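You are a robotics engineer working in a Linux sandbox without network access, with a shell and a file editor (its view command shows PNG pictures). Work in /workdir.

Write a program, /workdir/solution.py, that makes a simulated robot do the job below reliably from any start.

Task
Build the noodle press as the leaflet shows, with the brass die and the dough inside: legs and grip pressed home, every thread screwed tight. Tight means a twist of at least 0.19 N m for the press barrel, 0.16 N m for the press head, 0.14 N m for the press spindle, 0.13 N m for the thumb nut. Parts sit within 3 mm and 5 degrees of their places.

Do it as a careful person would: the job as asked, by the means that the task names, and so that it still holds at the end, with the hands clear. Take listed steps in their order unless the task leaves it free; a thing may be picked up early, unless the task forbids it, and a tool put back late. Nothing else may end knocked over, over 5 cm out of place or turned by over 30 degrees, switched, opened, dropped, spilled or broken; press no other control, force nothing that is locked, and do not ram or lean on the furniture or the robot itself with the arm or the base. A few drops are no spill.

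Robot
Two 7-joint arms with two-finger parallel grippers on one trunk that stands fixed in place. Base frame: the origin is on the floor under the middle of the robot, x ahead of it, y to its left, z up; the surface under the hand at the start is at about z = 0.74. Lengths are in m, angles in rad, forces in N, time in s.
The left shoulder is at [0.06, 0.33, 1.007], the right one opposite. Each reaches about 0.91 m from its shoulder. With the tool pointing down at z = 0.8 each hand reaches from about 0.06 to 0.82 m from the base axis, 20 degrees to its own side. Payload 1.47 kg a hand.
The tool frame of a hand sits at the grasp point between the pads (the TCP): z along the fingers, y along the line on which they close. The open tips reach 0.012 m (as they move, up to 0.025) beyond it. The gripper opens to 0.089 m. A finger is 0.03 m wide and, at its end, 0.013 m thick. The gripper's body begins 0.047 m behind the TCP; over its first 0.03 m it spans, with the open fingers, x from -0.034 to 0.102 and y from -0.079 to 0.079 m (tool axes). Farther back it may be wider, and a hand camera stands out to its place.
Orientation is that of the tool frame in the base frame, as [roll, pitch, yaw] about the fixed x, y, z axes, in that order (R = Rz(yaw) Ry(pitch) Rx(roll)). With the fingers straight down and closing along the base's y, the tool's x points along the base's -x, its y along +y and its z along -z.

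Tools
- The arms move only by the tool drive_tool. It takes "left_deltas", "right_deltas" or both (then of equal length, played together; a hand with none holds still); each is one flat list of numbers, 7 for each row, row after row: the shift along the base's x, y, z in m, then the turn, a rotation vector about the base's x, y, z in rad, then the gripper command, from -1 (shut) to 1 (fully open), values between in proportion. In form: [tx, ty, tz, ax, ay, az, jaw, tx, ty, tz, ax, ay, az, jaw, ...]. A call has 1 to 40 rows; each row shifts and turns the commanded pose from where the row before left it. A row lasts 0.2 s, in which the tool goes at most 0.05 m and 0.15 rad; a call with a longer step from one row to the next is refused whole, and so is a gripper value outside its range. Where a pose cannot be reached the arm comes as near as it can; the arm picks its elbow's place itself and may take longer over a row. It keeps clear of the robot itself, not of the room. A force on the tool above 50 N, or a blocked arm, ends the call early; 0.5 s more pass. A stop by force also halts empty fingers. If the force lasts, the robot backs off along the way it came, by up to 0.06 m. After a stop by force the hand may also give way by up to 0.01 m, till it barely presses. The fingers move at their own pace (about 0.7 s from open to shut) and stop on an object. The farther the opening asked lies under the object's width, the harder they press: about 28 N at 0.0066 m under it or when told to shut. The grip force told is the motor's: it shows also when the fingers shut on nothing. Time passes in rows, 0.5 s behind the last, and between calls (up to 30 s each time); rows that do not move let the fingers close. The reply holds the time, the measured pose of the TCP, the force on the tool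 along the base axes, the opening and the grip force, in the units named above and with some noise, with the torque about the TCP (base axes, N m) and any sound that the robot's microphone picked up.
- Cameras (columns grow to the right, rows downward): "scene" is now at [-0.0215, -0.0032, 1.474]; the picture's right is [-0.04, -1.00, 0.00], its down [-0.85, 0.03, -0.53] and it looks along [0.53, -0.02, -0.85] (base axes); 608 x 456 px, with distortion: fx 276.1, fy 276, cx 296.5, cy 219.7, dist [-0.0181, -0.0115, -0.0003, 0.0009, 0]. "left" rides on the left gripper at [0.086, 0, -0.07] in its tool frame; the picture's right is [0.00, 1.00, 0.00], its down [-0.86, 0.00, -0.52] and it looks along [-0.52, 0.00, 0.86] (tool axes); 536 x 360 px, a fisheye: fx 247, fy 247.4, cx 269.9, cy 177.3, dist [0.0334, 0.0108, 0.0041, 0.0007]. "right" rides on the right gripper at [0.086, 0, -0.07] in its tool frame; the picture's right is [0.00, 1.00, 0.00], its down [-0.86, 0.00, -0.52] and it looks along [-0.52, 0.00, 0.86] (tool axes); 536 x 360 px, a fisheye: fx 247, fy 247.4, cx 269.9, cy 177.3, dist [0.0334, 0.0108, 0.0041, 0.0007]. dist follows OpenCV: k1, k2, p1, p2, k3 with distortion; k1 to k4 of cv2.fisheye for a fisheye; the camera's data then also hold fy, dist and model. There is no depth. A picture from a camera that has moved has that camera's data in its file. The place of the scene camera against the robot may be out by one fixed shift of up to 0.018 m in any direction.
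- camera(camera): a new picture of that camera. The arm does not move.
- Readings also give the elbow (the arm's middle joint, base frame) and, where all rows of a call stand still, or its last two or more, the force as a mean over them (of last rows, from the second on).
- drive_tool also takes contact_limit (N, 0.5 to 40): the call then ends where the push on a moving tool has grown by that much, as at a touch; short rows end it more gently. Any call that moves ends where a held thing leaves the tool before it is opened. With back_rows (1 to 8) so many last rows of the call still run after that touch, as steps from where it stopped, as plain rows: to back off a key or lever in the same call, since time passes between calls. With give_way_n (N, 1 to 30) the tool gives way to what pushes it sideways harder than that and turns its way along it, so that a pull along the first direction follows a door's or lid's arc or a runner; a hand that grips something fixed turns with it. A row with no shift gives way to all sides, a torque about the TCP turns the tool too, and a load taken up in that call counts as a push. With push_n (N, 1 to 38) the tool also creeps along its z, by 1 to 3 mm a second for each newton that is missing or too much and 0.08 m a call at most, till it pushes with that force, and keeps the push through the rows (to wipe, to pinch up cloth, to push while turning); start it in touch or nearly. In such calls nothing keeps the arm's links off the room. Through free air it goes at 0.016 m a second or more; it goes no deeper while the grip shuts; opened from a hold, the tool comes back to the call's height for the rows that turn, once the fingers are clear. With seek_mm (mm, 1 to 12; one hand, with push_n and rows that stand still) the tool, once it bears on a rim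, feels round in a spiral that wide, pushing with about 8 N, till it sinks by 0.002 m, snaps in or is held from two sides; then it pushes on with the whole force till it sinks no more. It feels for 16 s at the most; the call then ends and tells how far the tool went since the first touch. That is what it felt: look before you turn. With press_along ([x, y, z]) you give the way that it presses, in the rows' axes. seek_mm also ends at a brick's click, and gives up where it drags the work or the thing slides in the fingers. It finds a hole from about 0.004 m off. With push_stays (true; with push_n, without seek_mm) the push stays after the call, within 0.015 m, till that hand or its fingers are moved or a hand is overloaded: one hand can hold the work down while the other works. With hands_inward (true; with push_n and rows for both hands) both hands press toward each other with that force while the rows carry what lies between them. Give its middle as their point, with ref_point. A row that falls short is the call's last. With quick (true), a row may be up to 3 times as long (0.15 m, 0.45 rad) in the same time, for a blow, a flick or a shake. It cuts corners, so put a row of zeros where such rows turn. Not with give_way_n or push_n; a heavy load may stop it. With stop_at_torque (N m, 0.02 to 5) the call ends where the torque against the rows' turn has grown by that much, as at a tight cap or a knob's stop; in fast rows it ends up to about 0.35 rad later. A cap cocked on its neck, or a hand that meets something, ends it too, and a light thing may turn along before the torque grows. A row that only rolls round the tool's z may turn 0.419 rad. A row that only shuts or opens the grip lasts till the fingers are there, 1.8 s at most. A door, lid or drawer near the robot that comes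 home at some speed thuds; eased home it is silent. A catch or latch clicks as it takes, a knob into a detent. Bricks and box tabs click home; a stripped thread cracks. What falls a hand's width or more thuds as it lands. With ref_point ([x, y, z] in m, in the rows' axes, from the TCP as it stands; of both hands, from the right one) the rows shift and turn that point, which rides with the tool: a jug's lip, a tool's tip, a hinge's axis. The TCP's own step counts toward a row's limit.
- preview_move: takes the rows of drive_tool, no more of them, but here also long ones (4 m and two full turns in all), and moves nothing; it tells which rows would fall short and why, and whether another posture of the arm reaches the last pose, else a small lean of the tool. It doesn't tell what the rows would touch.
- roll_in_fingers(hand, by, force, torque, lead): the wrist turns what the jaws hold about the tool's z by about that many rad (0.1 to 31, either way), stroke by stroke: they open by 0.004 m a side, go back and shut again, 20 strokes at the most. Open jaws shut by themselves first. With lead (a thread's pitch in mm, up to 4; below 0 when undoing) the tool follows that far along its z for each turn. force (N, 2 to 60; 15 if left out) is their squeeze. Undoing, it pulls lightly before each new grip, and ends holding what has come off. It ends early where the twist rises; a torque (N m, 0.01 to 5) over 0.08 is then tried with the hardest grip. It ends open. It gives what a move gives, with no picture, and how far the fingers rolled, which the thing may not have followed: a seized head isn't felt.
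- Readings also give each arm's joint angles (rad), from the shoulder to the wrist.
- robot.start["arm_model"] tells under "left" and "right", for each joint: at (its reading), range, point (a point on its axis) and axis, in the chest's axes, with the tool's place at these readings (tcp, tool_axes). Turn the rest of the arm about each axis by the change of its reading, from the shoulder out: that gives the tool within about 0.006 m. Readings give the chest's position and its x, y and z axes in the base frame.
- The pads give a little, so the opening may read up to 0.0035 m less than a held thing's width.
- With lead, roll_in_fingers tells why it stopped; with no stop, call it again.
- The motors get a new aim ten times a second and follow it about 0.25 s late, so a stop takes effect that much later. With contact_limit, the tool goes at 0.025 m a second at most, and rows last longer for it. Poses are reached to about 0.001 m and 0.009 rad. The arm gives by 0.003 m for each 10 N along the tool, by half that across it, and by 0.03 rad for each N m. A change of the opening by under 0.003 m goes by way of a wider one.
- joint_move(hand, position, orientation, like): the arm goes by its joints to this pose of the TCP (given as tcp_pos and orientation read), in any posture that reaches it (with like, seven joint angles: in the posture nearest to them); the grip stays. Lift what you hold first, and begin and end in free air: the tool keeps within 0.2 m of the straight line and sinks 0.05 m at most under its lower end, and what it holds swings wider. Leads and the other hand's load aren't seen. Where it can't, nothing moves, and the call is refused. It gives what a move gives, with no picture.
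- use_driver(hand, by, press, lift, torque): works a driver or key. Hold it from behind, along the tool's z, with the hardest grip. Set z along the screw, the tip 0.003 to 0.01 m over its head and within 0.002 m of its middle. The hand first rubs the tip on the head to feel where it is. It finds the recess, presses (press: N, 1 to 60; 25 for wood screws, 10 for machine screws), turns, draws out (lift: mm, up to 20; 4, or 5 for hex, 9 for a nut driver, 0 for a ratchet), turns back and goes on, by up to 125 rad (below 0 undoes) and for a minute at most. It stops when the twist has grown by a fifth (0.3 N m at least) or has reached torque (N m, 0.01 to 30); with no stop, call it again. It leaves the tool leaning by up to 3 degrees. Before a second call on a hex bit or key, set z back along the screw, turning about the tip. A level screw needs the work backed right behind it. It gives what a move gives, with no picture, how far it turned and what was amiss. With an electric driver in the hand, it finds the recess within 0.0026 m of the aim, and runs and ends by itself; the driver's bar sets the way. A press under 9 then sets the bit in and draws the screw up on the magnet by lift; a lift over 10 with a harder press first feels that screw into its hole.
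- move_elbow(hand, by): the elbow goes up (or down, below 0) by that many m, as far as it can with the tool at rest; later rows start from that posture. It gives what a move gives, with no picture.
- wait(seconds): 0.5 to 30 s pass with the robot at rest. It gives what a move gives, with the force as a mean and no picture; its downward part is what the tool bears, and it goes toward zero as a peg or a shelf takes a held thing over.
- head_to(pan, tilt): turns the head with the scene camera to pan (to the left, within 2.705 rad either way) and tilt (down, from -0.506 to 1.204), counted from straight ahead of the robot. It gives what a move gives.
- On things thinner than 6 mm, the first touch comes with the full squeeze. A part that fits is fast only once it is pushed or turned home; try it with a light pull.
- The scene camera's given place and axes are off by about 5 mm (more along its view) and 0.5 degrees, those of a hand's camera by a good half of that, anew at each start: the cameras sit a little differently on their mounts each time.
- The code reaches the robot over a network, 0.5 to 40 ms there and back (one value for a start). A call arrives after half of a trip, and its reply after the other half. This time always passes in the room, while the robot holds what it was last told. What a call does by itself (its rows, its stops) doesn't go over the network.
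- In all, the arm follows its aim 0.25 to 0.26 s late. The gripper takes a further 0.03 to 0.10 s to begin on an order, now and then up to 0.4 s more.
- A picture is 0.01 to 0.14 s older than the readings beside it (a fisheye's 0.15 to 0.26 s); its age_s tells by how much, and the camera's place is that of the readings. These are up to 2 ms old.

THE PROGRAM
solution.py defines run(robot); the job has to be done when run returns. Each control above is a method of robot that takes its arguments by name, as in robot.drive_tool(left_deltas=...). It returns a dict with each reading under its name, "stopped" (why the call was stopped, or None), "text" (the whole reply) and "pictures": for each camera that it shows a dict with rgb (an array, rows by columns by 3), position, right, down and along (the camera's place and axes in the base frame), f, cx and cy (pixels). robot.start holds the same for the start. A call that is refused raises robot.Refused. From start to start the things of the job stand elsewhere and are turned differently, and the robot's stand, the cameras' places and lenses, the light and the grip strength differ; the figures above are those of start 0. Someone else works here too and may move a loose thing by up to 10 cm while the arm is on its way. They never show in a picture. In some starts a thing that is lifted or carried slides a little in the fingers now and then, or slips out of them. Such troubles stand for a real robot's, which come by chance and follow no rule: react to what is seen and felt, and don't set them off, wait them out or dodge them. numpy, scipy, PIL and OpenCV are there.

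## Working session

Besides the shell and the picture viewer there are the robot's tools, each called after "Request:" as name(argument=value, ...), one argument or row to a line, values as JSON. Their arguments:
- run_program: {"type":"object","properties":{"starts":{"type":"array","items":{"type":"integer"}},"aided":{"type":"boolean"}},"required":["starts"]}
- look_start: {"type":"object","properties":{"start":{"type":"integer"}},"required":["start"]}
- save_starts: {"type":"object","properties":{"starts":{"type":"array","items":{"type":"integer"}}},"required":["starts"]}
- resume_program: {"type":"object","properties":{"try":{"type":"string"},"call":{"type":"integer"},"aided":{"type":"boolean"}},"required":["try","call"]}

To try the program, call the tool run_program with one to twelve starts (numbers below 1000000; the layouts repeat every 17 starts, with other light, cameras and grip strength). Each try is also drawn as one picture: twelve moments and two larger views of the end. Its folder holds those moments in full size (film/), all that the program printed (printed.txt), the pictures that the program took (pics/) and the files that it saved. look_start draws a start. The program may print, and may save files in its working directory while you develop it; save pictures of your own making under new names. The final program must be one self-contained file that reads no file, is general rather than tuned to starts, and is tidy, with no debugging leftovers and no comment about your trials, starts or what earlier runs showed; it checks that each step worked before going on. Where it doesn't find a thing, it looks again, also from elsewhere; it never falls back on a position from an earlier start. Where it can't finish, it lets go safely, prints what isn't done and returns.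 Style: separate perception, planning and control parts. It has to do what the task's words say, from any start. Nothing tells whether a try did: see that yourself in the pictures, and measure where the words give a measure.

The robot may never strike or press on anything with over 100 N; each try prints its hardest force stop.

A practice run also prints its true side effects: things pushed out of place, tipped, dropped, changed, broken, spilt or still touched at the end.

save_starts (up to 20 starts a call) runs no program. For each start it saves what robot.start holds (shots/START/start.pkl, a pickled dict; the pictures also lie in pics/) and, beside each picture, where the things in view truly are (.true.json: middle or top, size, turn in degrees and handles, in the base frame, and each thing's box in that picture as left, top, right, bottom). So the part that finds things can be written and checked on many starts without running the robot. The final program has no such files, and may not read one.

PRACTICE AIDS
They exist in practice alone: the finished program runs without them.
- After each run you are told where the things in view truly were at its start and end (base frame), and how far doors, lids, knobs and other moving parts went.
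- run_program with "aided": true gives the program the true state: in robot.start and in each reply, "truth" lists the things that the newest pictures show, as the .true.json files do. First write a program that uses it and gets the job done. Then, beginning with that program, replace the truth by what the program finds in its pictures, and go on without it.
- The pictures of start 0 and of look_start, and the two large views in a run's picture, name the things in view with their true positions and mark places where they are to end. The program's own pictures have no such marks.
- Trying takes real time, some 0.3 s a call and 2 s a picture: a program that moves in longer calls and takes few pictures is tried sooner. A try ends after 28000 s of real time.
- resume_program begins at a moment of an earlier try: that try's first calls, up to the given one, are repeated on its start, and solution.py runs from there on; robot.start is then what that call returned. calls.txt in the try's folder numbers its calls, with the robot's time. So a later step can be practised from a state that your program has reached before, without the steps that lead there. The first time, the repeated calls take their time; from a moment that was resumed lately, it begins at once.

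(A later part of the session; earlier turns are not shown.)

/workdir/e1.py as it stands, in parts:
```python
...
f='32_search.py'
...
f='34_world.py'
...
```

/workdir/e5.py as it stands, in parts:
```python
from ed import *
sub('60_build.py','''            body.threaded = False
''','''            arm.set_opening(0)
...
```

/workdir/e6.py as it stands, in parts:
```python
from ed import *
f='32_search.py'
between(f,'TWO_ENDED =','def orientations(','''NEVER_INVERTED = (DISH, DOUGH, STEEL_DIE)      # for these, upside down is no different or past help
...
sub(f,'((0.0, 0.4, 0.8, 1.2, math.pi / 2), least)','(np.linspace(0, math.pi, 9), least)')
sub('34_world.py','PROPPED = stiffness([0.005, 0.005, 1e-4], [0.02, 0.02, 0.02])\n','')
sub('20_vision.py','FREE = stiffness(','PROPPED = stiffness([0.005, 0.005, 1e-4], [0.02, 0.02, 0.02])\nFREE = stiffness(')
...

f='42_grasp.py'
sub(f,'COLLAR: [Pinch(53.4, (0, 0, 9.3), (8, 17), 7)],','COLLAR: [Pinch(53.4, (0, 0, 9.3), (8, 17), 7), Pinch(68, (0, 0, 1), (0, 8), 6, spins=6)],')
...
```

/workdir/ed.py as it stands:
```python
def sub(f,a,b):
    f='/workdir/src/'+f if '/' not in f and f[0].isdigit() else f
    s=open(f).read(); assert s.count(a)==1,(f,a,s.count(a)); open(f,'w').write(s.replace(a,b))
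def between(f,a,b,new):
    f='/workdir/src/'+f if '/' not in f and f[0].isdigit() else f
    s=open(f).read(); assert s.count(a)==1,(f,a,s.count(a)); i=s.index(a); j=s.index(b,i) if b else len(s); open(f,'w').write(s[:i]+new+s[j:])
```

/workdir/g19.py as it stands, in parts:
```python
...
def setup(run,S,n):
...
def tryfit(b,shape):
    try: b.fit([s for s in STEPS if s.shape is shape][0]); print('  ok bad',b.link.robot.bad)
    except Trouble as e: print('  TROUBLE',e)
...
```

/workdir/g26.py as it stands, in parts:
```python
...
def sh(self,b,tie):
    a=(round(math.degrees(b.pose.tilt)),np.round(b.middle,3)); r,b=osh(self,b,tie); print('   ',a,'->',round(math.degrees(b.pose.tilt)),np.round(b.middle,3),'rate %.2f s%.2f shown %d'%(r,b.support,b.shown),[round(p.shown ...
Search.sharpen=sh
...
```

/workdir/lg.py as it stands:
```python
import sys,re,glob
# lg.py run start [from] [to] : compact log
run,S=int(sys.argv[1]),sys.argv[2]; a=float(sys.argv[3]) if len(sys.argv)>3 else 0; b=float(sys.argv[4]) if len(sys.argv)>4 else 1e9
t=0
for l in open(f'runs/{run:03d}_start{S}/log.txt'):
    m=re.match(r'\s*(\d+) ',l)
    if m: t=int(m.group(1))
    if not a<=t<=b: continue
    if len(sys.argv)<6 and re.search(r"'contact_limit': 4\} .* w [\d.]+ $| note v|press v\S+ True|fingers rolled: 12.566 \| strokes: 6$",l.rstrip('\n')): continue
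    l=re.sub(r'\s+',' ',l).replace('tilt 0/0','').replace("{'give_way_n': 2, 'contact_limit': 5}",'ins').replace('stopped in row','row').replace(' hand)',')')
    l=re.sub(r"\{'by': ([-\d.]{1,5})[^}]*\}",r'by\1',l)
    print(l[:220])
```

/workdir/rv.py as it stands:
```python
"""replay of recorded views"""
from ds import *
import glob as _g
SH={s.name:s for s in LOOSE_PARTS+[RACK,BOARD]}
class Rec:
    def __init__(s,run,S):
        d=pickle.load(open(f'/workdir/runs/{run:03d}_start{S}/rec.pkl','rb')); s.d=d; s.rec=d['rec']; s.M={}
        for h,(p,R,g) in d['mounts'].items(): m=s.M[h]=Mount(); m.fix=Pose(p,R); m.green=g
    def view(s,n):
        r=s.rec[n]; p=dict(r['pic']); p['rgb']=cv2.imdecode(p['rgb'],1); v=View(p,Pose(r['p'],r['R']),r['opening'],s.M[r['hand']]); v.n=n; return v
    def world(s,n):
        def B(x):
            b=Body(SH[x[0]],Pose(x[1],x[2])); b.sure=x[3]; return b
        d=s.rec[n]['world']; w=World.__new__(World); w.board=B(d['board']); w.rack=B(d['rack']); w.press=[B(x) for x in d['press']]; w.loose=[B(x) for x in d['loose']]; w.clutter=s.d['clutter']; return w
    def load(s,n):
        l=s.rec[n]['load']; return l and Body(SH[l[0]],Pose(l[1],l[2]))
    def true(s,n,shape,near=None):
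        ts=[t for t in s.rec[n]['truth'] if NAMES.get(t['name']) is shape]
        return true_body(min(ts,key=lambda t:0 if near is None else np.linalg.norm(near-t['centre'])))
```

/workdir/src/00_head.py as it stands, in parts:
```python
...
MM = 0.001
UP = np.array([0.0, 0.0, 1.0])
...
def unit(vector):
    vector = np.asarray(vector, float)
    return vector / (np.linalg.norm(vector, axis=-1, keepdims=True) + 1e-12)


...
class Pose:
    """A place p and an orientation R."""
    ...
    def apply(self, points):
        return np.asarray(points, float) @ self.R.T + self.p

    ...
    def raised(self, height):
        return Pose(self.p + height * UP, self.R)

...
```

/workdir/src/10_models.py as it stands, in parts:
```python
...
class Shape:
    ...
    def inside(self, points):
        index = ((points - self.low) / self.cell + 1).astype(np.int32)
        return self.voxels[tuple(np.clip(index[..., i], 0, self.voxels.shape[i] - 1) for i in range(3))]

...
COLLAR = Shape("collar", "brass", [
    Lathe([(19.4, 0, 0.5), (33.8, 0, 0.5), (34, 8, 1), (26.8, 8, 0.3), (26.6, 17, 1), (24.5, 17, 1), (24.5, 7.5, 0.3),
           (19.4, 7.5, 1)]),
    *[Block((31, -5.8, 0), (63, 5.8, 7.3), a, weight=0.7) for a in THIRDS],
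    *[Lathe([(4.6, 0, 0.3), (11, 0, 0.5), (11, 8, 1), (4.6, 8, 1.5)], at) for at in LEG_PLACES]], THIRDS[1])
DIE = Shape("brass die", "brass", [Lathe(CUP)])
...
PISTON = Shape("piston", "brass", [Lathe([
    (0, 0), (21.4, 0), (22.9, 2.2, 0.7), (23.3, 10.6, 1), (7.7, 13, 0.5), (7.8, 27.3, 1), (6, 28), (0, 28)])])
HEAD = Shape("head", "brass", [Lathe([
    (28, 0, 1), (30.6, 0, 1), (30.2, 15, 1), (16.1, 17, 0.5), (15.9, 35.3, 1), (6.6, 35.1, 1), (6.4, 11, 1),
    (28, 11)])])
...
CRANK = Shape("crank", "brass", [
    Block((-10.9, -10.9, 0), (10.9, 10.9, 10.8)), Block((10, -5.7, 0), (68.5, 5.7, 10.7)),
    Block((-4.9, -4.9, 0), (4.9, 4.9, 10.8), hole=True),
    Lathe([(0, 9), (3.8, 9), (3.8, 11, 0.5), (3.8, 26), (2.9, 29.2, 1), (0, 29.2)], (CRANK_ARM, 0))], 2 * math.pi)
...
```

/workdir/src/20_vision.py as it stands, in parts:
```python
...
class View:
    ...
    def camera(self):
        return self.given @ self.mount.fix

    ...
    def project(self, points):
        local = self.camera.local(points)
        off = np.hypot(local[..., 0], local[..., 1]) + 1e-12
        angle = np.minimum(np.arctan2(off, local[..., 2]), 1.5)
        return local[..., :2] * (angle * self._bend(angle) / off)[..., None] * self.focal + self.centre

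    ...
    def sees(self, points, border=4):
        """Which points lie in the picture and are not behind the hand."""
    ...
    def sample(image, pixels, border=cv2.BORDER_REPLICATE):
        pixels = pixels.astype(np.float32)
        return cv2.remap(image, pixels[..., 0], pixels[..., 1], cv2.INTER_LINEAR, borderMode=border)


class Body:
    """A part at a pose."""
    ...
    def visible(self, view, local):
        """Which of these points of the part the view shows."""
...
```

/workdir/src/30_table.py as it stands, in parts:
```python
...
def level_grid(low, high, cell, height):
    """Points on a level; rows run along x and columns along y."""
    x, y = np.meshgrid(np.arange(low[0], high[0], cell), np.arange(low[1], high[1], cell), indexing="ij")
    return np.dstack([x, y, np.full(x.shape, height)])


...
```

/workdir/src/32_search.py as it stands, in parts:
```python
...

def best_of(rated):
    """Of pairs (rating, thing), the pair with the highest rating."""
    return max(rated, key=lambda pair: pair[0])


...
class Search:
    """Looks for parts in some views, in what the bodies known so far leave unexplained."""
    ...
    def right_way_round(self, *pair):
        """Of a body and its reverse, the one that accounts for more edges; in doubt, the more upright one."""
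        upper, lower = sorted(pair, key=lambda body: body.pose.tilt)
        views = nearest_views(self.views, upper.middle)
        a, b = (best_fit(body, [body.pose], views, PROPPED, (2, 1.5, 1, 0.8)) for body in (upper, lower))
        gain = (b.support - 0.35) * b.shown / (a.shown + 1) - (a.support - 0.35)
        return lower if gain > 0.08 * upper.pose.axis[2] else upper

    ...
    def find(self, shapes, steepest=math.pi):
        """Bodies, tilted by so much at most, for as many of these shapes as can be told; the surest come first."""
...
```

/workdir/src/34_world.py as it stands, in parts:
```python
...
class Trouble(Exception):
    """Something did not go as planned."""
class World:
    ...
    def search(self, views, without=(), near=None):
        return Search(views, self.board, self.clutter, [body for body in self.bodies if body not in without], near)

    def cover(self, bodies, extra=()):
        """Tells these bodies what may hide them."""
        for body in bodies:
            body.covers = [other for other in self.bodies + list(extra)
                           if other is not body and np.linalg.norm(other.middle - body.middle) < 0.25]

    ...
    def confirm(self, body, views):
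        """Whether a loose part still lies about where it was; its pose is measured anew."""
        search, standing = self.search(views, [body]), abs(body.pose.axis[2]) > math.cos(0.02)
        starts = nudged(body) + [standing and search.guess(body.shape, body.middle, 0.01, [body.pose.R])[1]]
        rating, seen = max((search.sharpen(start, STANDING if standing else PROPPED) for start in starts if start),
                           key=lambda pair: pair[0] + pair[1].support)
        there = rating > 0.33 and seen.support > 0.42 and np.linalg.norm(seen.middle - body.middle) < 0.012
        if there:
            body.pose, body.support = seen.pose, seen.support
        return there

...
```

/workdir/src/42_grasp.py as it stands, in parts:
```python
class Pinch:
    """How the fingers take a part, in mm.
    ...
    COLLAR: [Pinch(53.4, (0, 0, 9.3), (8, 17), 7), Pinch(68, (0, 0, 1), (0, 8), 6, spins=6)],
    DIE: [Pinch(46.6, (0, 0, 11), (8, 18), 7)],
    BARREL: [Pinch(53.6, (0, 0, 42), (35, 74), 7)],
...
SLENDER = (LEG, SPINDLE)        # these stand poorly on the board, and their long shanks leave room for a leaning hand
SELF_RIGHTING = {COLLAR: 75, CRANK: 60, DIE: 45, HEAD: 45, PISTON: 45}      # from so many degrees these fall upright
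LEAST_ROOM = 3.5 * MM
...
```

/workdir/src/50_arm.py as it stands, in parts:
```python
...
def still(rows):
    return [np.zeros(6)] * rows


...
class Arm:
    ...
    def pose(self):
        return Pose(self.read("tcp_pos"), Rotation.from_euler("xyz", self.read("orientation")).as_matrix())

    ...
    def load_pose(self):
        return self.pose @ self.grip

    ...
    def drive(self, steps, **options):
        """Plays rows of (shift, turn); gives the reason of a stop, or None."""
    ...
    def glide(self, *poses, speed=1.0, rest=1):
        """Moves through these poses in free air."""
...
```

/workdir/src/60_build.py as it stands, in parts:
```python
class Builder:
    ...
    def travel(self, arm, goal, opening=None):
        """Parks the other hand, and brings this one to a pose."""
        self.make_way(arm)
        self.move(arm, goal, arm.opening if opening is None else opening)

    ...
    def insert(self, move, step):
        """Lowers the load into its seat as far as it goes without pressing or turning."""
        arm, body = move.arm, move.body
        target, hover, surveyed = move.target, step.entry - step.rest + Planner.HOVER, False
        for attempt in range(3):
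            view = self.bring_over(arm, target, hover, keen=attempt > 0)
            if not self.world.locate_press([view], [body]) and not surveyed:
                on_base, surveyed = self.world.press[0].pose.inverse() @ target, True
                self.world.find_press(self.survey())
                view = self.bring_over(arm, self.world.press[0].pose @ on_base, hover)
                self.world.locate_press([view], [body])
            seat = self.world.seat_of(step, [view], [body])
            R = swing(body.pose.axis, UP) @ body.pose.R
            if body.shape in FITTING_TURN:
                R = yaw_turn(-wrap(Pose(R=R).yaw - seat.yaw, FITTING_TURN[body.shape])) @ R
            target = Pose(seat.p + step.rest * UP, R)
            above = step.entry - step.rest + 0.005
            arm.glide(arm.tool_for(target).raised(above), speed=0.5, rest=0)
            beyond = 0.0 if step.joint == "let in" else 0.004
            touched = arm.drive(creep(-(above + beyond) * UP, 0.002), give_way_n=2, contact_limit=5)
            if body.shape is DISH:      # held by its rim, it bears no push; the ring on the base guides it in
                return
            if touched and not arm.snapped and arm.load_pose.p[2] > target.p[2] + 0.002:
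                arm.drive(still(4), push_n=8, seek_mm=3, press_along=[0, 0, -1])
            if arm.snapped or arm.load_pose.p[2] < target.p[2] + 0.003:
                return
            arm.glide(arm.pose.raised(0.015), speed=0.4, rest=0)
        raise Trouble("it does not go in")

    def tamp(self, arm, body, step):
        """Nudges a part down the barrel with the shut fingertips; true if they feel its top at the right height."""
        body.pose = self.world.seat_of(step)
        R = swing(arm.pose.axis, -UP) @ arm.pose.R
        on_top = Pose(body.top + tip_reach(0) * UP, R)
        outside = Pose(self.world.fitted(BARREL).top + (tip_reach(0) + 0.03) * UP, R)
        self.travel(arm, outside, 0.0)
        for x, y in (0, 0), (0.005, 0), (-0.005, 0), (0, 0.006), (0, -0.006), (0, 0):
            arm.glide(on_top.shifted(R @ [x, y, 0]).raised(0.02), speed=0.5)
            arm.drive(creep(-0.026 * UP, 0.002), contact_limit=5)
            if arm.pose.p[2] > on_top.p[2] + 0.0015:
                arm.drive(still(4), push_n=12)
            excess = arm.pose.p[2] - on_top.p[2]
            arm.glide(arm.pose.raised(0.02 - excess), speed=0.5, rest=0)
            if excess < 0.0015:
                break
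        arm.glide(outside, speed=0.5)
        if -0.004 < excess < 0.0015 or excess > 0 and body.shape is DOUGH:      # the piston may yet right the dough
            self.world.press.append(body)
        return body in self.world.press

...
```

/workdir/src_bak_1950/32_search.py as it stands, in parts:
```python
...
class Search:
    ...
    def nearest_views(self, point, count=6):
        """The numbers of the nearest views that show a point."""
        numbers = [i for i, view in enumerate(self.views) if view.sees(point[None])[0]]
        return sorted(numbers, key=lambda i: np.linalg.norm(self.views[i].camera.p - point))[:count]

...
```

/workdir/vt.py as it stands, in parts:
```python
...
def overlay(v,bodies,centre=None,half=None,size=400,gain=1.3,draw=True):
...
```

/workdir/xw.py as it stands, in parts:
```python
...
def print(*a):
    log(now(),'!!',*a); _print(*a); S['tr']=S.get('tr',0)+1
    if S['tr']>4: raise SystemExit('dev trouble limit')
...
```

View /workdir/m1.png

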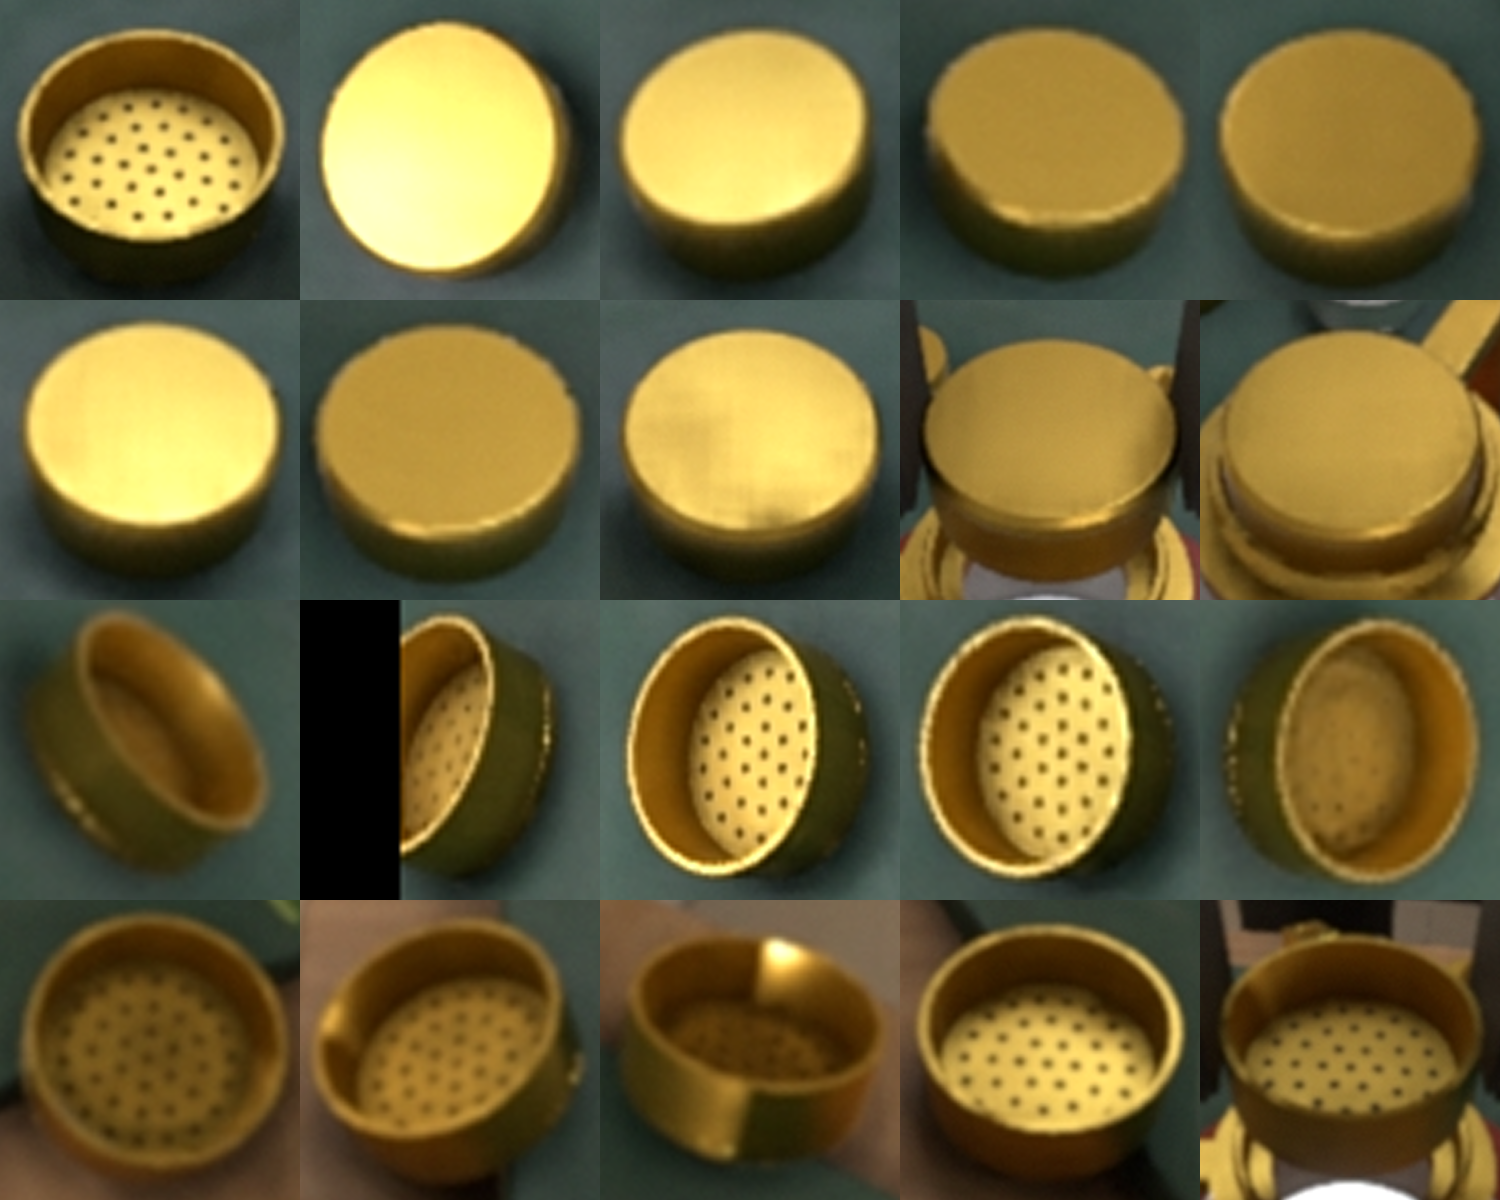

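```bash
cd /workdir && export OMP_NUM_THREADS=1 OPENBLAS_NUM_THREADS=1 && grep -h -E "tilt [0-9]+/1[0-9][0-9]|RELAY" runs/031_*/log.txt | cut -c1-150 | head -30; cat > g30.py <<'E'
from rv import *
def busy(view,body,height):
    disc=level_grid((-0.017,-0.017),(0.0171,0.0171),MM,height); inside=np.hypot(disc[...,0],disc[...,1])<0.017
    points=body.pose.apply(disc)
    seen=view.sees(points.reshape(-1,3)).reshape(inside.shape)&inside
    tone=view.sample(view.tone,view.project(points))
    ripple=np.linalg.norm(cv2.GaussianBlur(tone,None,0.8)-cv2.GaussianBlur(tone,None,2.0),axis=2)
    seen&=np.hypot(disc[...,0],disc[...,1])<0.0145
    return (np.sqrt(np.mean(ripple[seen]**2)),seen.mean()) if seen.sum()>100 else (np.nan,0)
for d in sorted(glob.glob('runs/0[23]*_start*')):
    run,S=int(d[5:8]),int(d.split('start')[1])
    if run<27 or not glob.glob(d+'/rec.pkl'): continue
    R=Rec(run,S); out=[]
    for n,r in enumerate(R.rec):
        w=r['world']
        if not w: continue
        ds=[x for x in w['loose'] if x[0]=='brass die']
        if not ds: continue
        b=Body(DIE,Pose(ds[0][1],ds[0][2])); t=R.true(n,DIE); v=R.view(n)
        if np.linalg.norm(b.middle-t.t['centre'])>0.003: continue
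        dist=np.linalg.norm(v.camera.p-b.top); c=unit(v.camera.p-b.top)@b.pose.axis
        if dist<0.27 and c>0.4:
            x,s=busy(v,b,DIE.height)
            if s>0.3: out.append('%.2f(%.0f,%.1f)%s'%(x,dist*100,c,'*'*(t.t['tilt']>100)))
    print(S,*out[:7])
R=Rec(31,81); b=R.true(52,DIE); print([np.round(busy(R.view(n),b,DIE.height),2) for n in range(47,54)])
E
python3 g30.py
```

```text
        dough s0.56 [ 0.488 -0.137  0.77 ] sure err[-0.8 -0.8 -0. ] tilt 0/180
    522 confirm v60 dough True s0.71 err[ 0.2 -0.4 -0. ] tilt 0/180
    531 held v61 s0.66 [0.2 0.2 0.1] [-0.3 -0.1 -0. ] nom err[0.6 0.7 0.2] tilt 0/179
1119 #432 == thumb nut left RELAY c3.1 lean60 depth2 aside0 [0.41  0.237 0.762] -> [0.509 0.23  0.755] real 2170
    233 fitted v31,32,33 collar s0.23 shown 1496 dz-0.2 tilt0 err[ -42.9 -106.1   85.8] tilt 0/179 dyaw 7.0
        collar s0.57 [0.559 0.161 0.758]  err[-13.8  34.2  16.5] tilt 180/179 dyaw 59.9
        collar s0.51 [0.559 0.161 0.759]  err[-14.2  34.3  16.5] tilt 180/179 dyaw 59.8
 283 #140 == collar left RELAY c7.1 lean-120 depth8 aside7 [0.559 0.161 0.759] -> [0.444 0.247 0.795] real 607
    304 confirm v40 collar True s0.55 err[-14.3  34.   16.5] tilt 180/179 dyaw 59.8
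 782 #349 == spindle left RELAY c-1.2 lean0 depth0 aside0 [0.53  0.021 0.975] -> [0.53  0.021 0.929] real 1570
 914 #404 == spindle left RELAY c-1.2 lean0 depth0 aside0 [0.529 0.019 0.975] -> [0.529 0.019 0.929] real 1768
    573 fitted v54,55,56 head s0.28 shown 532 dz1.4 tilt2 err[-46.  181.4 156.6] tilt 2/126
        head s0.38 [ 0.529 -0.114  0.781]  err[ 4.  -2.8  9.4] tilt 30/126
        head s0.73 [ 0.526 -0.112  0.773]  err[ 0.7 -0.5  0.8] tilt 127/126
 615 #278 == head left RELAY c7.0 lean-75 depth6 aside7 [ 0.526 -0.112  0.773] -> [0.382 0.206 0.769] real 1296
    635 confirm v63 head True s0.61 err[-0.2 -0.1  0.8] tilt 126/126
1615 #583 == grip right RELAY c2.2 lean60 depth2 aside0 [ 0.594 -0.198  0.76 ] -> [ 0.63  -0.009  0.75 ] real 3228
 235 #112 == leg left RELAY c3.7 lean-90 depth4 aside7 [ 0.504 -0.019  0.771] -> [0.669 0.007 0.759] real 541
        brass die s0.53 [ 0.4   -0.213  0.759] sure err[ 0.3 -0.2 -0. ] tilt 0/180
        brass die s0.51 [ 0.4   -0.213  0.759] sure err[-0.3 -0.2 -0. ] tilt 0/180
    462 confirm v53 brass die True s0.49 err[ 0.7  0.3 -0. ] tilt 0/180
    472 held v54 s0.58 [-0.8 -0.2  0.1] [ 0.3 -1.7 -0. ] nom err[ 0.2  1.1 -0.4] tilt 0/179
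    478 fitted v55 brass die s0.65 shown 175 dz0.4 tilt1 err[-0.2  1.1  0.5] tilt 1/180
 469 #214 == dough left RELAY c3.5 lean-90 depth8 aside7 [0.338 0.004 0.771] -> [0.44  0.281 0.77 ] real 1022
 538 #239 == dough left RELAY c3.6 lean-45 depth-2 aside0 [0.419 0.285 0.769] -> [0.42  0.281 0.75 ] real 1115
1312 #452 == grip right RELAY c3.1 lean75 depth0 aside0 [ 0.653 -0.001  0.75 ] -> [0.506 0.049 0.761] real 2522
1366 #475 == grip right RELAY c2.0 lean60 depth4 aside0 [0.533 0.032 0.761] -> [0.52  0.041 0.75 ] real 2600
        leg s0.73 [0.524 0.182 0.774]  err[0.5 0.6 0.4] tilt 120/119
    200 confirm v28 leg True s0.68 err[0.9 0.2 0.4] tilt 120/119
 637 #284 == dough right RELAY c2.1 lean45 depth4 aside0 [ 0.479 -0.263  0.769] -> [ 0.49 -0.07  0.75] real 1254
37 0.41(13,0.8)
39 0.37(14,0.8)
42 0.30(14,0.8)
45 0.31(14,0.8)
46 0.42(14,0.8)
47 0.32(21,0.7) 0.37(24,0.8) 0.45(14,0.8)
51 0.41(15,0.8)
53 0.38(21,0.7) 0.46(25,0.8) 0.36(14,0.8)
52 0.39(14,0.8)
54 0.48(14,0.8)
55 0.33(14,0.8)
57 0.48(13,0.8)
58 0.43(15,0.8) 0.44(15,0.8)
60 0.53(14,0.8) 0.44(14,0.8)
61 0.20(21,0.6) 0.17(22,0.6) 0.18(24,0.6) 0.17(24,0.6) 0.22(27,0.7) 0.36(14,0.8)
65 0.13(19,0.8) 0.13(20,0.7) 0.18(18,0.8)
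120 0.09(26,0.6) 0.09(26,0.6) 0.09(26,0.6) 0.14(18,0.6) 0.16(20,0.7) 0.14(20,0.7) 0.38(13,0.8)
121 0.23(18,0.8) 0.31(18,0.8) 0.20(18,0.8)
122 0.21(18,0.8) 0.47(18,0.8) 0.23(18,0.8)
123 0.11(26,0.5) 0.09(25,0.4) 0.08(26,0.4) 0.34(14,0.8)
126 0.20(20,0.7) 0.36(17,0.9) 0.09(27,0.5) 0.14(12,0.5) 0.20(20,0.7) 0.35(17,0.9) 0.09(27,0.5)
127 0.24(18,0.8) 0.54(17,0.9) 0.29(18,0.8)
121 0.23(18,0.8) 0.32(18,0.8) 0.20(18,0.8) 0.36(14,0.8) 0.22(18,0.8) 0.35(18,0.8) 0.21(18,0.8)
122 0.22(18,0.8) 0.48(18,0.8) 0.24(18,0.8) 0.44(13,0.8) 0.21(18,0.8) 0.44(18,0.8) 0.26(18,0.8)
127 0.25(18,0.8) 0.55(17,0.9) 0.29(18,0.8) 0.49(14,0.8) 0.27(18,0.8) 0.59(17,0.9) 0.27(19,0.8)
66 0.20(14,0.8)
67
70 0.36(21,0.7) 0.40(24,0.8) 0.34(15,0.8) 0.36(15,0.8)
73
76 0.54(14,0.8)
80 0.46(14,0.8)
67 0.39(14,0.8)
73 0.46(13,0.8) 0.44(13,0.8)
76 0.53(14,0.8)
81 0.40(14,0.8) 0.04(14,0.8)*
82 0.41(14,0.8)
83 0.18(14,0.6) 0.19(14,0.7) 0.28(14,0.8)
85 0.12(22,0.6) 0.13(26,0.6) 0.18(21,0.7) 0.46(14,0.8)
86 0.40(14,0.8)
[array([0.02, 0.54]), array([0.02, 0.54]), array([0.02, 0.54]), array([0.02, 0.54]), array([0.02, 0.54]), array([0.02, 0.54]), array([0.04, 0.54])]
```

```bash
cd /workdir && grep -h -B3 "seek_mm" runs/02[4-9]_*/log.txt runs/03*/log.txt | grep -E "seek_mm" | sed -E 's/.*\} //' | cut -c1-170 | head -30; python3 lg.py 31 73 | sed -n '/INJECTED drop spindle/,/== crank/p' | cut -c1-220 | head -60;  python3 lg.py 31 73 | sed -n '/== collar left RELAY/,/== brass/p' | cut -c1-220
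```

```text
p [0.4246, 0.0292, 0.8124] F [-0.7, 0.3, 0.5] w 0.0172 the left tool went since the first touch: [-0.0003, 0.0004, -0.0008] | heard: snap | stopped in row 4 (left hand): 
p [0.426, 0.101, 0.911] F [1.8, 1.9, -1.8] w 0.0533 the right tool went since the first touch: [-0.0003, 0.0019, -0.0048] | stopped in row 4 (right hand): it sank and bea
p [0.3431, 0.0834, 0.8122] F [-0.4, 0.2, -0.4] w 0.0171 the left tool went since the first touch: [-0.0003, 0.0003, -0.0008] | heard: snap | stopped in row 4 (left hand):
p [0.3794, 0.0189, 0.9397] F [-0.2, 0.3, -2.3] w 0.016 the right tool went since the first touch: [-0.0012, -0.0014, -0.0013] | stopped in row 4 (right hand): it sank and
p [0.5302, 0.1199, 1.0042] F [-0.5, -0.1, -0.2] w 0.0272 the left tool went since the first touch: [-0.0002, -0.0001, -0.0131] | stopped in row 4 (left hand): it sank and
p [0.484, -0.0284, 0.9438] F [-0.6, 0.7, 0.0] w 0.0158 the right tool went since the first touch: [-0.0011, -0.0002, -0.0158] | stopped in row 4 (right hand): it sank and
p [0.4763, -0.0285, 1.0159] F [1.0, 0.6, 0.3] w 0.022 the right tool went since the first touch: [0.0011, 0.0008, -0.0103] | stopped in row 4 (right hand): it sank and be
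p [0.3269, 0.1773, 0.8116] F [1.0, -0.1, 0.6] w 0.0172 the left tool went since the first touch: [-0.0002, 0.0001, -0.0007] | heard: snap | stopped in row 4 (left hand): 
p [0.4321, 0.1106, 0.8115] F [0.2, -0.4, -1.3] w 0.0173 the left tool went since the first touch: [-0.0002, 0.0002, -0.0007] | heard: snap | stopped in row 4 (left hand):
p [0.3606, 0.1146, 1.0025] F [-0.2, 0.2, 8.4] w 0.0267 the left tool went since the first touch: [0.0005, 0.0018, -0.0004]
p [0.2795, -0.0277, 0.8116] F [-0.9, -0.2, -0.3] w 0.0174 the left tool went since the first touch: [0.0001, 0.0003, -0.0007] | heard: snap | stopped in row 4 (left hand)
p [0.3512, -0.0348, 0.9126] F [-0.4, 1.2, -2.8] w 0.0536 the right tool went since the first touch: [-0.0027, -0.0002, -0.0032] | stopped in row 4 (right hand): it sank a
p [0.3498, -0.0365, 0.9411] F [0.6, 0.6, -1.0] w 0.016 the right tool went since the first touch: [-0.0054, -0.0018, -0.021] | stopped in row 4 (right hand): it sank and 
p [0.345, -0.0349, 1.0166] F [-2.4, -0.1, 6.9] w 0.0221 the left tool went since the first touch: [0.0005, -0.0009, -0.0003]
p [0.5477, 0.0173, 0.8123] F [0.0, 0.3, -0.5] w 0.0171 the left tool went since the first touch: [-0.0003, -0.0001, -0.0008] | heard: snap | stopped in row 4 (left hand):
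p [0.4825, 0.0178, 1.0163] F [-1.3, -1.4, -0.6] w 0.0221 the left tool went since the first touch: [0.0006, -0.0011, -0.0104] | stopped in row 4 (left hand): it sank and 
p [0.3434, 0.0081, 0.812] F [1.2, 1.3, 0.4] w 0.0172 the left tool went since the first touch: [-0.0001, 0.0001, -0.0008] | heard: snap | stopped in row 4 (left hand): it
p [0.379, 0.0701, 0.8664] F [1.4, 0.5, -2.2] w 0.0537 the left tool went since the first touch: [-0.0014, 0.001, -0.0012] | stopped in row 4 (left hand): it sank and bear
p [0.4314, -0.0248, 0.8779] F [1.3, -1.2, -1.5] w 0.0545 the left tool went since the first touch: [0.0018, 0.0044, -0.0046] | stopped in row 4 (left hand): it sank and b
p [0.4306, -0.0318, 0.8689] F [0.7, -0.6, -2.2] w 0.0541 the left tool went since the first touch: [-0.0034, 0.0041, -0.0159] | stopped in row 4 (left hand): it sank and 
p [0.429, -0.0298, 0.9133] F [-0.7, -1.1, -1.0] w 0.0548 the right tool went since the first touch: [0.0001, 0.0013, -0.0028] | stopped in row 4 (right hand): it sank and
p [0.4272, -0.0288, 1.0063] F [2.2, -2.4, -1.5] w 0.0268 the left tool went since the first touch: [-0.0025, 0.0008, 0.0003] | stopped in row 4 (left hand): it sank and b
p [0.3484, 0.0068, 1.0034] F [-0.3, 1.0, 0.6] w 0.0273 the left tool went since the first touch: [-0.0015, 0.002, -0.0132] | stopped in row 4 (left hand): it sank and bea
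p [0.5509, 0.0708, 0.8118] F [-0.2, -1.1, -0.8] w 0.0171 the left tool went since the first touch: [-0.0003, -0.0001, -0.0007] | heard: snap | stopped in row 4 (left hand
p [0.4773, 0.0681, 1.0145] F [-8.0, -3.5, 7.6] w 0.0219 the right tool went since the first touch: [0.0018, 0.0017, -0.0024]
p [0.4784, 0.0696, 1.0356] F [-2.9, -3.8, 8.0] w 0.0241 the right tool went since the first touch: [-0.0003, -0.0029, -0.0049]
p [0.4357, 0.0294, 1.0329] F [1.7, 0.0, 0.5] w 0.0219 the right tool went since the first touch: [-0.0004, -0.0006, -0.0008] | heard: snap | stopped in row 4 (right hand)
p [0.3798, -0.1016, 0.8109] F [0.1, -0.6, 0.4] w 0.017 the left tool went since the first touch: [0.002, 0.0022, -0.0139] | heard: snap | stopped in row 4 (left hand): it
p [0.3515, -0.0375, 1.0052] F [-0.6, 0.5, -0.7] w 0.0278 the left tool went since the first touch: [-0.0007, 0.0011, -0.0127] | stopped in row 4 (left hand): it sank and 
p [0.3448, -0.0306, 1.0135] F [-1.2, -5.5, 6.6] w 0.0218 the left tool went since the first touch: [0.0, 0.0026, 0.0]
 722 !! INJECTED drop spindle 9 21 [0.578 0.165 1.062] 
 722 !! Fitting the spindle: the spindle slipped out of the fingers. 
 736 FIND v74,75,76 ['spindle'] -> 1 
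 spindle s0.67 [0.605 0.209 0.762] err[-0.3 0.3 0.4] tilt 81/82 dyaw -26.9 
 736 #334 == spindle left final c1.6 lean60 depth2 aside0 [0.605 0.209 0.762] -> [0.53 0.021 0.929] real 1472 
 749 confirm v77 spindle True s0.64 err[-0.5 1.5 0.4] tilt 82/82 dyaw -24.5 
 754 closed w28.1 grip [-0.2 0. 0.5] 
 762 held v78 s0.61 [ 6.5 -0.4 10.5] [-0. 10.8 0.2] nom err[0.4 0.2 0.3] tilt 0/1 dyaw 11.5 SLID err[ 3.8 -1.3 -0.1] tilt 11/1 dyaw 11.4 
 766 #346 drive l ins p [0.5137, 0.0284, 1.022] F [-0.5, -0.6, 0.6] w 0.0275 row 7 (left): touch 
 780 #347 drive l {'push_n': 8, 'seek_mm': 3, 'press_along': [0, 0, -1]} p [0.5092, 0.0231, 0.9979] F [0.2, -0.6, 1.0] w 0.0269 the left tool went since the first touch: [-0.0053, -0.0045, -0.024] | row 4 (left): it sank
 782 #349 drive l {} p [0.4872, 0.036, 1.0196] F [0.9, -0.1, -0.9] w 0.0355 heard: thud 
 782 #349 == spindle left RELAY c-1.2 lean0 depth0 aside0 [0.53 0.021 0.975] -> [0.53 0.021 0.929] real 1570 
 794 confirm v79 spindle False s0.64 err[115.9 159.8 213. ] tilt 0/82 dyaw 44.7 
 794 !! Fitting the spindle: it cannot be gripped along its axis. 
 850 confirm v80..91 spindle False s0.64 err[115.9 159.8 213. ] tilt 0/82 dyaw 44.7 
 850 FIND v80..91 ['spindle', 'thumb nut'] -> 2 
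 thumb nut s0.81 [ 0.606 -0.42 0.75 ] err[-0.8 -0.2 0.2] tilt 23/21 
 spindle s0.66 [ 0.413 -0.139 0.762] err[-0.7 0.3 -0. ] tilt 82/82 dyaw 5.6 
 873 FIND v92,93,94 ['spindle'] -> 1 
 spindle s0.71 [ 0.414 -0.139 0.762] err[-0.4 0.2 0.3] tilt 82/82 dyaw 0.5 
 873 #389 == spindle right final c1.3 lean60 depth0 aside0 [ 0.414 -0.139 0.762] -> [0.53 0.02 0.929] real 1715 
 893 confirm v95 spindle True s0.74 err[-0.5 0.9 0.3] tilt 81/82 dyaw 1.0 
 897 closed w27.8 grip [-0.4 0. -1.2] 
 908 held v96 s0.59 [-2.1 0.6 1.2] [-0.5 0.1 -0.1] nom err[-0.6 0.3 1.1] tilt 0/1 dyaw 8.0 
 912 #402 drive r ins p [0.5122, 0.0089, 1.0038] F [-0.9, 0.2, -0.4] w 0.0278 row 13 (right): touch 
 914 #404 == spindle left RELAY c-1.2 lean0 depth0 aside0 [0.529 0.019 0.975] -> [0.529 0.019 0.929] real 1768 
 923 confirm v97 spindle True s0.66 err[-0.1 0.4 2. ]  dyaw 2.5 
 929 closed w27.4 grip [-0.8 0. 0.6] 
 1085 #417 roll_ l by12.56 p [0.5292, 0.0198, 0.996] F [0.4, 0.2, 0.6] w 0.0414 fingers rolled: 12.078 | strokes: 7 | stopped: the twist at the wrist rose to the torque asked for 
 1097 #419 roll_ l by0.6 p [0.5301, 0.0191, 0.9938] F [1.3, -0.2, 0.4] w 0.0413 fingers rolled: 0.017 | strokes: 2 | stopped: the twist at the wrist rose to the torque asked for 
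 1100 fitted v98 spindle s0.72 shown 116 dz2.2 tilt1 err[0.4 0.5 2.2] tilt 1/0 dyaw -7.5 
 1111 fitted v98,99,100,101 spindle s0.64 shown 380 dz1.7 tilt1 err[0.2 0.3 1.8] tilt 1/0 dyaw -4.2 
 1111 turn v98,99,100,101 spindle err[0.2 0.3 0. ]  dyaw 8.1 
1111 #430 == crank right final c0.7 lean0 depth0 aside0 [ 0.525 -0.289 0.765] -> [0.529 0.02 0.988] real 2185 
 283 #140 == collar left RELAY c7.1 lean-120 depth8 aside7 [0.559 0.161 0.759] -> [0.444 0.247 0.795] real 607 
 304 confirm v40 collar True s0.55 err[-14.3 34. 16.5] tilt 180/179 dyaw 59.8 
 312 closed w67.4 grip [1.4 0. 0.8] 
 320 held v41 s0.69 [ 2.8 -0.1 1.4] [-2.4 -0.4 1.8] nom err[-10.6 -1. 17.5] tilt 75/76 dyaw 13.2 
 323 #152 drive l {'contact_limit': 2} p [0.4478, 0.2543, 0.8066] F [0.5, -0.5, -2.9] w 0.0664 row 3 (left): touch 
 338 FIND v42,43,44 ['collar'] -> 1 
 collar s0.64 [0.439 0.268 0.759] sure err[0.2 1. 0.5]  dyaw 0.1 
 338 #162 == collar left final c-0.7 lean0 depth0 aside0 [0.439 0.268 0.759] -> [0.53 0.02 0.837] real 689 
 346 confirm v45 collar True s0.70 err[-0.2 0.8 0.5]  dyaw 0.2 
 350 closed w53.6 grip [-0.6 0. 0.6] 
 355 held v46 s0.71 [-0.4 -0.1 -1.2] [ 0.2 0.1 -0.2] nom err[ 0.4 -0.1 -0.3]  dyaw -0.8 
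 360 #173 drive l ins p [0.5301, 0.0196, 0.8682] F [0.6, -0.5, -2.4] w 0.0536 row 12 (left): touch 
 362 fitted v47 collar s0.78 shown 519 dz0.6 tilt1 err[-0.3 0.1 0.6] tilt 1/0 dyaw 0.2 
 362 #176 == brass die right final c0.9 lean0 depth0 aside0 [ 0.415 -0.396 0.759] -> [0.53 0.02 0.844] real 731 
```

```bash
cd /workdir && python3 lg.py 31 76 | sed -n '/INJECTED drop spindle/,/== crank/p' | cut -c1-220 | head -60; python3 lg.py 31 76 | sed -n '/== head left RELAY/,/== spindle/p' | cut -c1-200
```

```text
 615 #278 == head left RELAY c7.0 lean-75 depth6 aside7 [ 0.526 -0.112 0.773] -> [0.382 0.206 0.769] real 1296 
 635 confirm v63 head True s0.61 err[-0.2 -0.1 0.8] tilt 126/126 
 640 closed w61.8 grip [-1.2 0. 1.4] 
 650 held v64 s0.65 [-0.8 0. 0.8] [-0.2 2.2 0.7] nom err[-1.3 -0.2 0.1] tilt 30/31 
 653 #291 drive l {'contact_limit': 2} p [0.3698, 0.1987, 0.7773] F [-0.1, 0.0, -2.5] w 0.0613 row 7 (left): touch 
 672 FIND v65,66,67 ['head'] -> 1 
 head s0.73 [0.384 0.208 0.768] sure err[-0.2 -0.3 0.6]  
 672 #305 == head left final c-1.2 lean0 depth0 aside0 [0.384 0.208 0.768] -> [0.479 0.07 0.915] real 1382 
 678 confirm v68 head False s0.73 err[-63.2 3.7 0.6]  
 696 FIND v69,70,71 ['head'] -> 1 
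 head s0.76 [0.447 0.204 0.768] sure err[-0.4 -0.1 0.6]  
 696 #320 == head left final c-1.1 lean0 depth0 aside0 [0.447 0.204 0.768] -> [0.479 0.07 0.915] real 1418 
 703 confirm v72 head True s0.74 err[-0.4 0.1 0.6]  
 707 closed w31.8 grip [-0.5 0. 0.5] 
 714 held v73 s0.68 [ 0.2 -0.1 -0.5] [ 0.4 0.1 -0. ] nom err[-0. -0. -0.3] tilt 0/1 
 718 #331 drive l ins p [0.4804, 0.0693, 0.9596] F [0.0, 0.5, -3.2] w 0.0318 row 7 (left): touch 
 781 #334 roll_ l by12.56 p [0.4794, 0.0703, 0.9527] F [-0.2, -0.1, 0.1] w 0.0472 fingers rolled: 0.192 | strokes: 2 | stopped: the twist at the wrist rose to the torque asked for 
 795 #336 roll_ l by0.6 p [0.4795, 0.07, 0.9535] F [-0.3, 0.0, -0.1] w 0.0494 fingers rolled: 0.262 | strokes: 2 | stopped: the twist at the wrist rose to the torque asked for 
 797 fitted v74 head s0.81 shown 213 dz-0.6 tilt0 err[-0.3 -0.1 -0.4]  
 797 #339 == spindle left final c-0.8 lean0 depth0 aside0 [0.669 0.024 0.797] -> [0.479 0.07 0.929] real 1624 
```

```bash
cd /workdir && export OMP_NUM_THREADS=1 OPENBLAS_NUM_THREADS=1 && python3 - <<'E'
from ed import *
sub('32_search.py','''def best_of(rated):''','''def reversed_die(body, views):
    """Whether close views of the die show its plain underside where its holes should be, or the other way round."""
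    disc = level_grid((-0.017, -0.017), (0.0171, 0.0171), MM, 0.0)
    votes = 0.0
    for view in views:
        way = view.camera.p - body.middle
        facing = unit(way) @ body.pose.axis
        end = disc + body.shape.height * (facing > 0) * UP
        shown = body.visible(view, end.reshape(-1, 3)) & (np.linalg.norm(disc, axis=2).ravel() < 0.0145)
        if np.linalg.norm(way) < 0.24 and abs(facing) > 0.5 and shown.sum() > 200:
            tone = view.sample(view.tone, view.project(body.pose.apply(end)))
            ripple = (cv2.GaussianBlur(tone, None, 0.8) - cv2.GaussianBlur(tone, None, 2.0)).reshape(-1, 3)[shown]
            votes += np.sign(facing) * np.clip(np.sqrt(np.sum(ripple ** 2) / len(ripple)) - 0.085, -0.05, 0.05)
    return votes < 0


def best_of(rated):''')
sub('32_search.py','''        views = nearest_views(self.views, upper.middle)
        a, b =''','''        views = nearest_views(self.views, upper.middle)
        if upper.shape is DIE:
            return lower if reversed_die(upper, views) else upper
        a, b =''')
sub('34_world.py','''        there = rating > 0.33 and seen.support > 0.42 and np.linalg.norm(seen.middle - body.middle) < 0.012
''','''        there = (rating > 0.33 and seen.support > 0.42 and np.linalg.norm(seen.middle - body.middle) < 0.012
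                 and not (body.shape is DIE and reversed_die(seen, views)))
''')
sub('42_grasp.py','''{COLLAR: 75, CRANK: 60, DIE: 45, HEAD: 45, PISTON: 45}''','''{COLLAR: 75, CRANK: 60, DIE: 60, HEAD: 45, PISTON: 45}''')
sub('60_build.py','''                arm.drive(still(4), push_n=8, seek_mm=3, press_along=[0, 0, -1])
''','''                arm.drive(still(4), push_n=8, seek_mm=3, press_along=[0, 0, -1])
                if step.joint == "let in":      # deeper in the barrel, the fingers have no room to open
                    arm.glide(arm.pose.raised(max(0.0, target.p[2] - arm.load_pose.p[2])), speed=0.3)
''')
sub('60_build.py','''        self.travel(arm, outside, 0.0)
        for x, y in''','''        self.travel(arm, outside, 0.0)
        if arm.opening > 0.005:
            raise Trouble("the fingers do not shut")
        for x, y in''')
E
sed -n '/def tamp/,/def press_home/p' src/60_build.py
cat > g31.py <<'E'
from rv import *
for run,S,g in ((31,81,47),(31,81,50)):
    R=Rec(run,S); w=R.world(g); vs=[R.view(n) for n in range(g,g+3)]; place=np.mean([v.tool.p for v in vs],0); place[2]=0.77
    w.loose=[b for b in w.loose if b.shape is not DIE]
    f=w.search(vs,near=place).find([DIE])[0]; print(f.middle,f.pose.tilt,f.support)
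w.loose.append(f); print(w.confirm(f,[R.view(53)]),f.support); w.loose.remove(f); b=R.true(53,DIE); w.loose.append(b); print(w.confirm(b,[R.view(53)]))
c=0;bad=[]
for d in sorted(glob.glob('runs/0[23]*_start*')):
    run,S=int(d[5:8]),int(d.split('start')[1])
    if not glob.glob(d+'/rec.pkl') or run<25: continue
    R=Rec(run,S)
    for n,r in enumerate(R.rec):
        ds=[x for x in (r['world'] or {'loose':[]})['loose'] if x[0]=='brass die']
        if not ds or np.linalg.norm(ds[0][1]-r['p'])>0.25: continue
        b=Body(DIE,Pose(ds[0][1],ds[0][2])); t=R.true(n,DIE)
        if np.linalg.norm(b.middle-t.t['centre'])>0.004: continue
        R.world(n).cover([b]); c+=1
        if reversed_die(b,[R.view(n)]): bad.append((run,S,n,t.t['tilt']))
print(c,bad)
E
python3 g31.py
cat > g28.py <<'E'
from g19 import *
for run,S,g,shape in ((31,81,47,DIE),):
    R=rv.Rec(run,S); w=R.world(g); vs=[R.view(n) for n in range(g,g+3)]; place=np.mean([v.tool.p for v in vs],0); place[2]=0.77
    f=w.search(vs,near=place).find([rv.SH[shape.name]])[0]
    b=setup(run,S,g); o=Body(shape,Pose(f.pose.p,f.pose.R)); o.sure=True; b.world.loose.append(o)
    print(S,shape.name,o.middle,math.degrees(o.pose.tilt),b.world.press[0].pose.p,flush=True); tryfit(b,shape)
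E
timeout 400 python3 g28.py
```

```text
    def tamp(self, arm, body, step):
        """Nudges a part down the barrel with the shut fingertips; true if they feel its top at the right height."""
        body.pose = self.world.seat_of(step)
        R = swing(arm.pose.axis, -UP) @ arm.pose.R
        on_top = Pose(body.top + tip_reach(0) * UP, R)
        outside = Pose(self.world.fitted(BARREL).top + (tip_reach(0) + 0.03) * UP, R)
        self.travel(arm, outside, 0.0)
        if arm.opening > 0.005:
            raise Trouble("the fingers do not shut")
        for x, y in (0, 0), (0.005, 0), (-0.005, 0), (0, 0.006), (0, -0.006), (0, 0):
            arm.glide(on_top.shifted(R @ [x, y, 0]).raised(0.02), speed=0.5)
            arm.drive(creep(-0.026 * UP, 0.002), contact_limit=5)
            if arm.pose.p[2] > on_top.p[2] + 0.0015:
                arm.drive(still(4), push_n=12)
            excess = arm.pose.p[2] - on_top.p[2]
            arm.glide(arm.pose.raised(0.02 - excess), speed=0.5, rest=0)
            if excess < 0.0015:
                break
        arm.glide(outside, speed=0.5)
        if -0.004 < excess < 0.0015 or excess > 0 and body.shape is DOUGH:      # the piston may yet right the dough
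            self.world.press.append(body)
        return body in self.world.press

    def press_home(self, arm, step):
[ 0.4    -0.2132  0.759 ] 3.141585638972027 0.6132684754566724
[ 0.3998 -0.2133  0.759 ] 3.141590204580438 0.5964299039696617
False 0.5964299039696617
False
340 [(31, 81, 53, 180)]
81 brass die [ 0.4    -0.2132  0.759 ] 179.9995980920071 [ 0.4793 -0.0303  0.75  ]
  TROUBLE no hand can bring the brass die to its place
```

```bash
cd /workdir && export OMP_NUM_THREADS=1 OPENBLAS_NUM_THREADS=1 && python3 - <<'E'
from ed import *
sub('42_grasp.py','''    DIE: [Pinch(46.6, (0, 0, 11), (8, 18), 7)],''','''    DIE: [Pinch(46.6, (0, 0, 11), (8, 18), 7), Pinch(46.6, (0, 0, 3), (0, 10), 7)],''')
E
cat > g31.py <<'E'
from rv import *
run,S,g=31,81,50
R=Rec(run,S); w=R.world(g); vs=[R.view(n) for n in range(g,g+3)]; place=np.mean([v.tool.p for v in vs],0); place[2]=0.77
w.loose=[b for b in w.loose if b.shape is not DIE]
f=w.search(vs,near=place).find([DIE])[0]; print(f.middle,f.pose.tilt,f.support)
osh=Search.sharpen
def sh(self,b,tie):
    r,b=osh(self,b,tie); print('   ',round(math.degrees(b.pose.tilt)),np.round(b.middle,4),'rate %.2f s%.2f shown %d'%(r,b.support,b.shown),reversed_die(b,self.views)); return r,b
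Search.sharpen=sh
w.loose.append(f); print(w.confirm(f,[R.view(53)]),f.support)
cv2.imwrite('m1.png',overlay(R.view(53),[f]))
E
python3 g31.py; timeout 400 python3 g28.py
```

```text
[ 0.3998 -0.2133  0.759 ] 3.141590204580438 0.5964299039696617
    180 [ 0.4    -0.2128  0.759 ] rate 0.60 s0.40 shown 59 False
    180 [ 0.4001 -0.2129  0.759 ] rate 0.60 s0.40 shown 59 False
False 0.5964299039696617
81 brass die [ 0.4    -0.2132  0.759 ] 179.9995980920071 [ 0.4793 -0.0303  0.75  ]
   brass die right False c4.4 lean-120 d8 hold10 [ 0.4    -0.2132  0.759 ] -> [0.4619 0.1539 0.7732] tilt90 t38
   brass die left False c2.6 lean60 d6 hold11 [0.4697 0.1494 0.7731] -> [0.4697 0.1494 0.7539] tilt0 t57
   brass die left True c0.9 lean0 d0 hold7 [0.4697 0.1494 0.759 ] -> [ 0.4793 -0.0303  0.844 ] tilt0 t60
  ok bad 0
```

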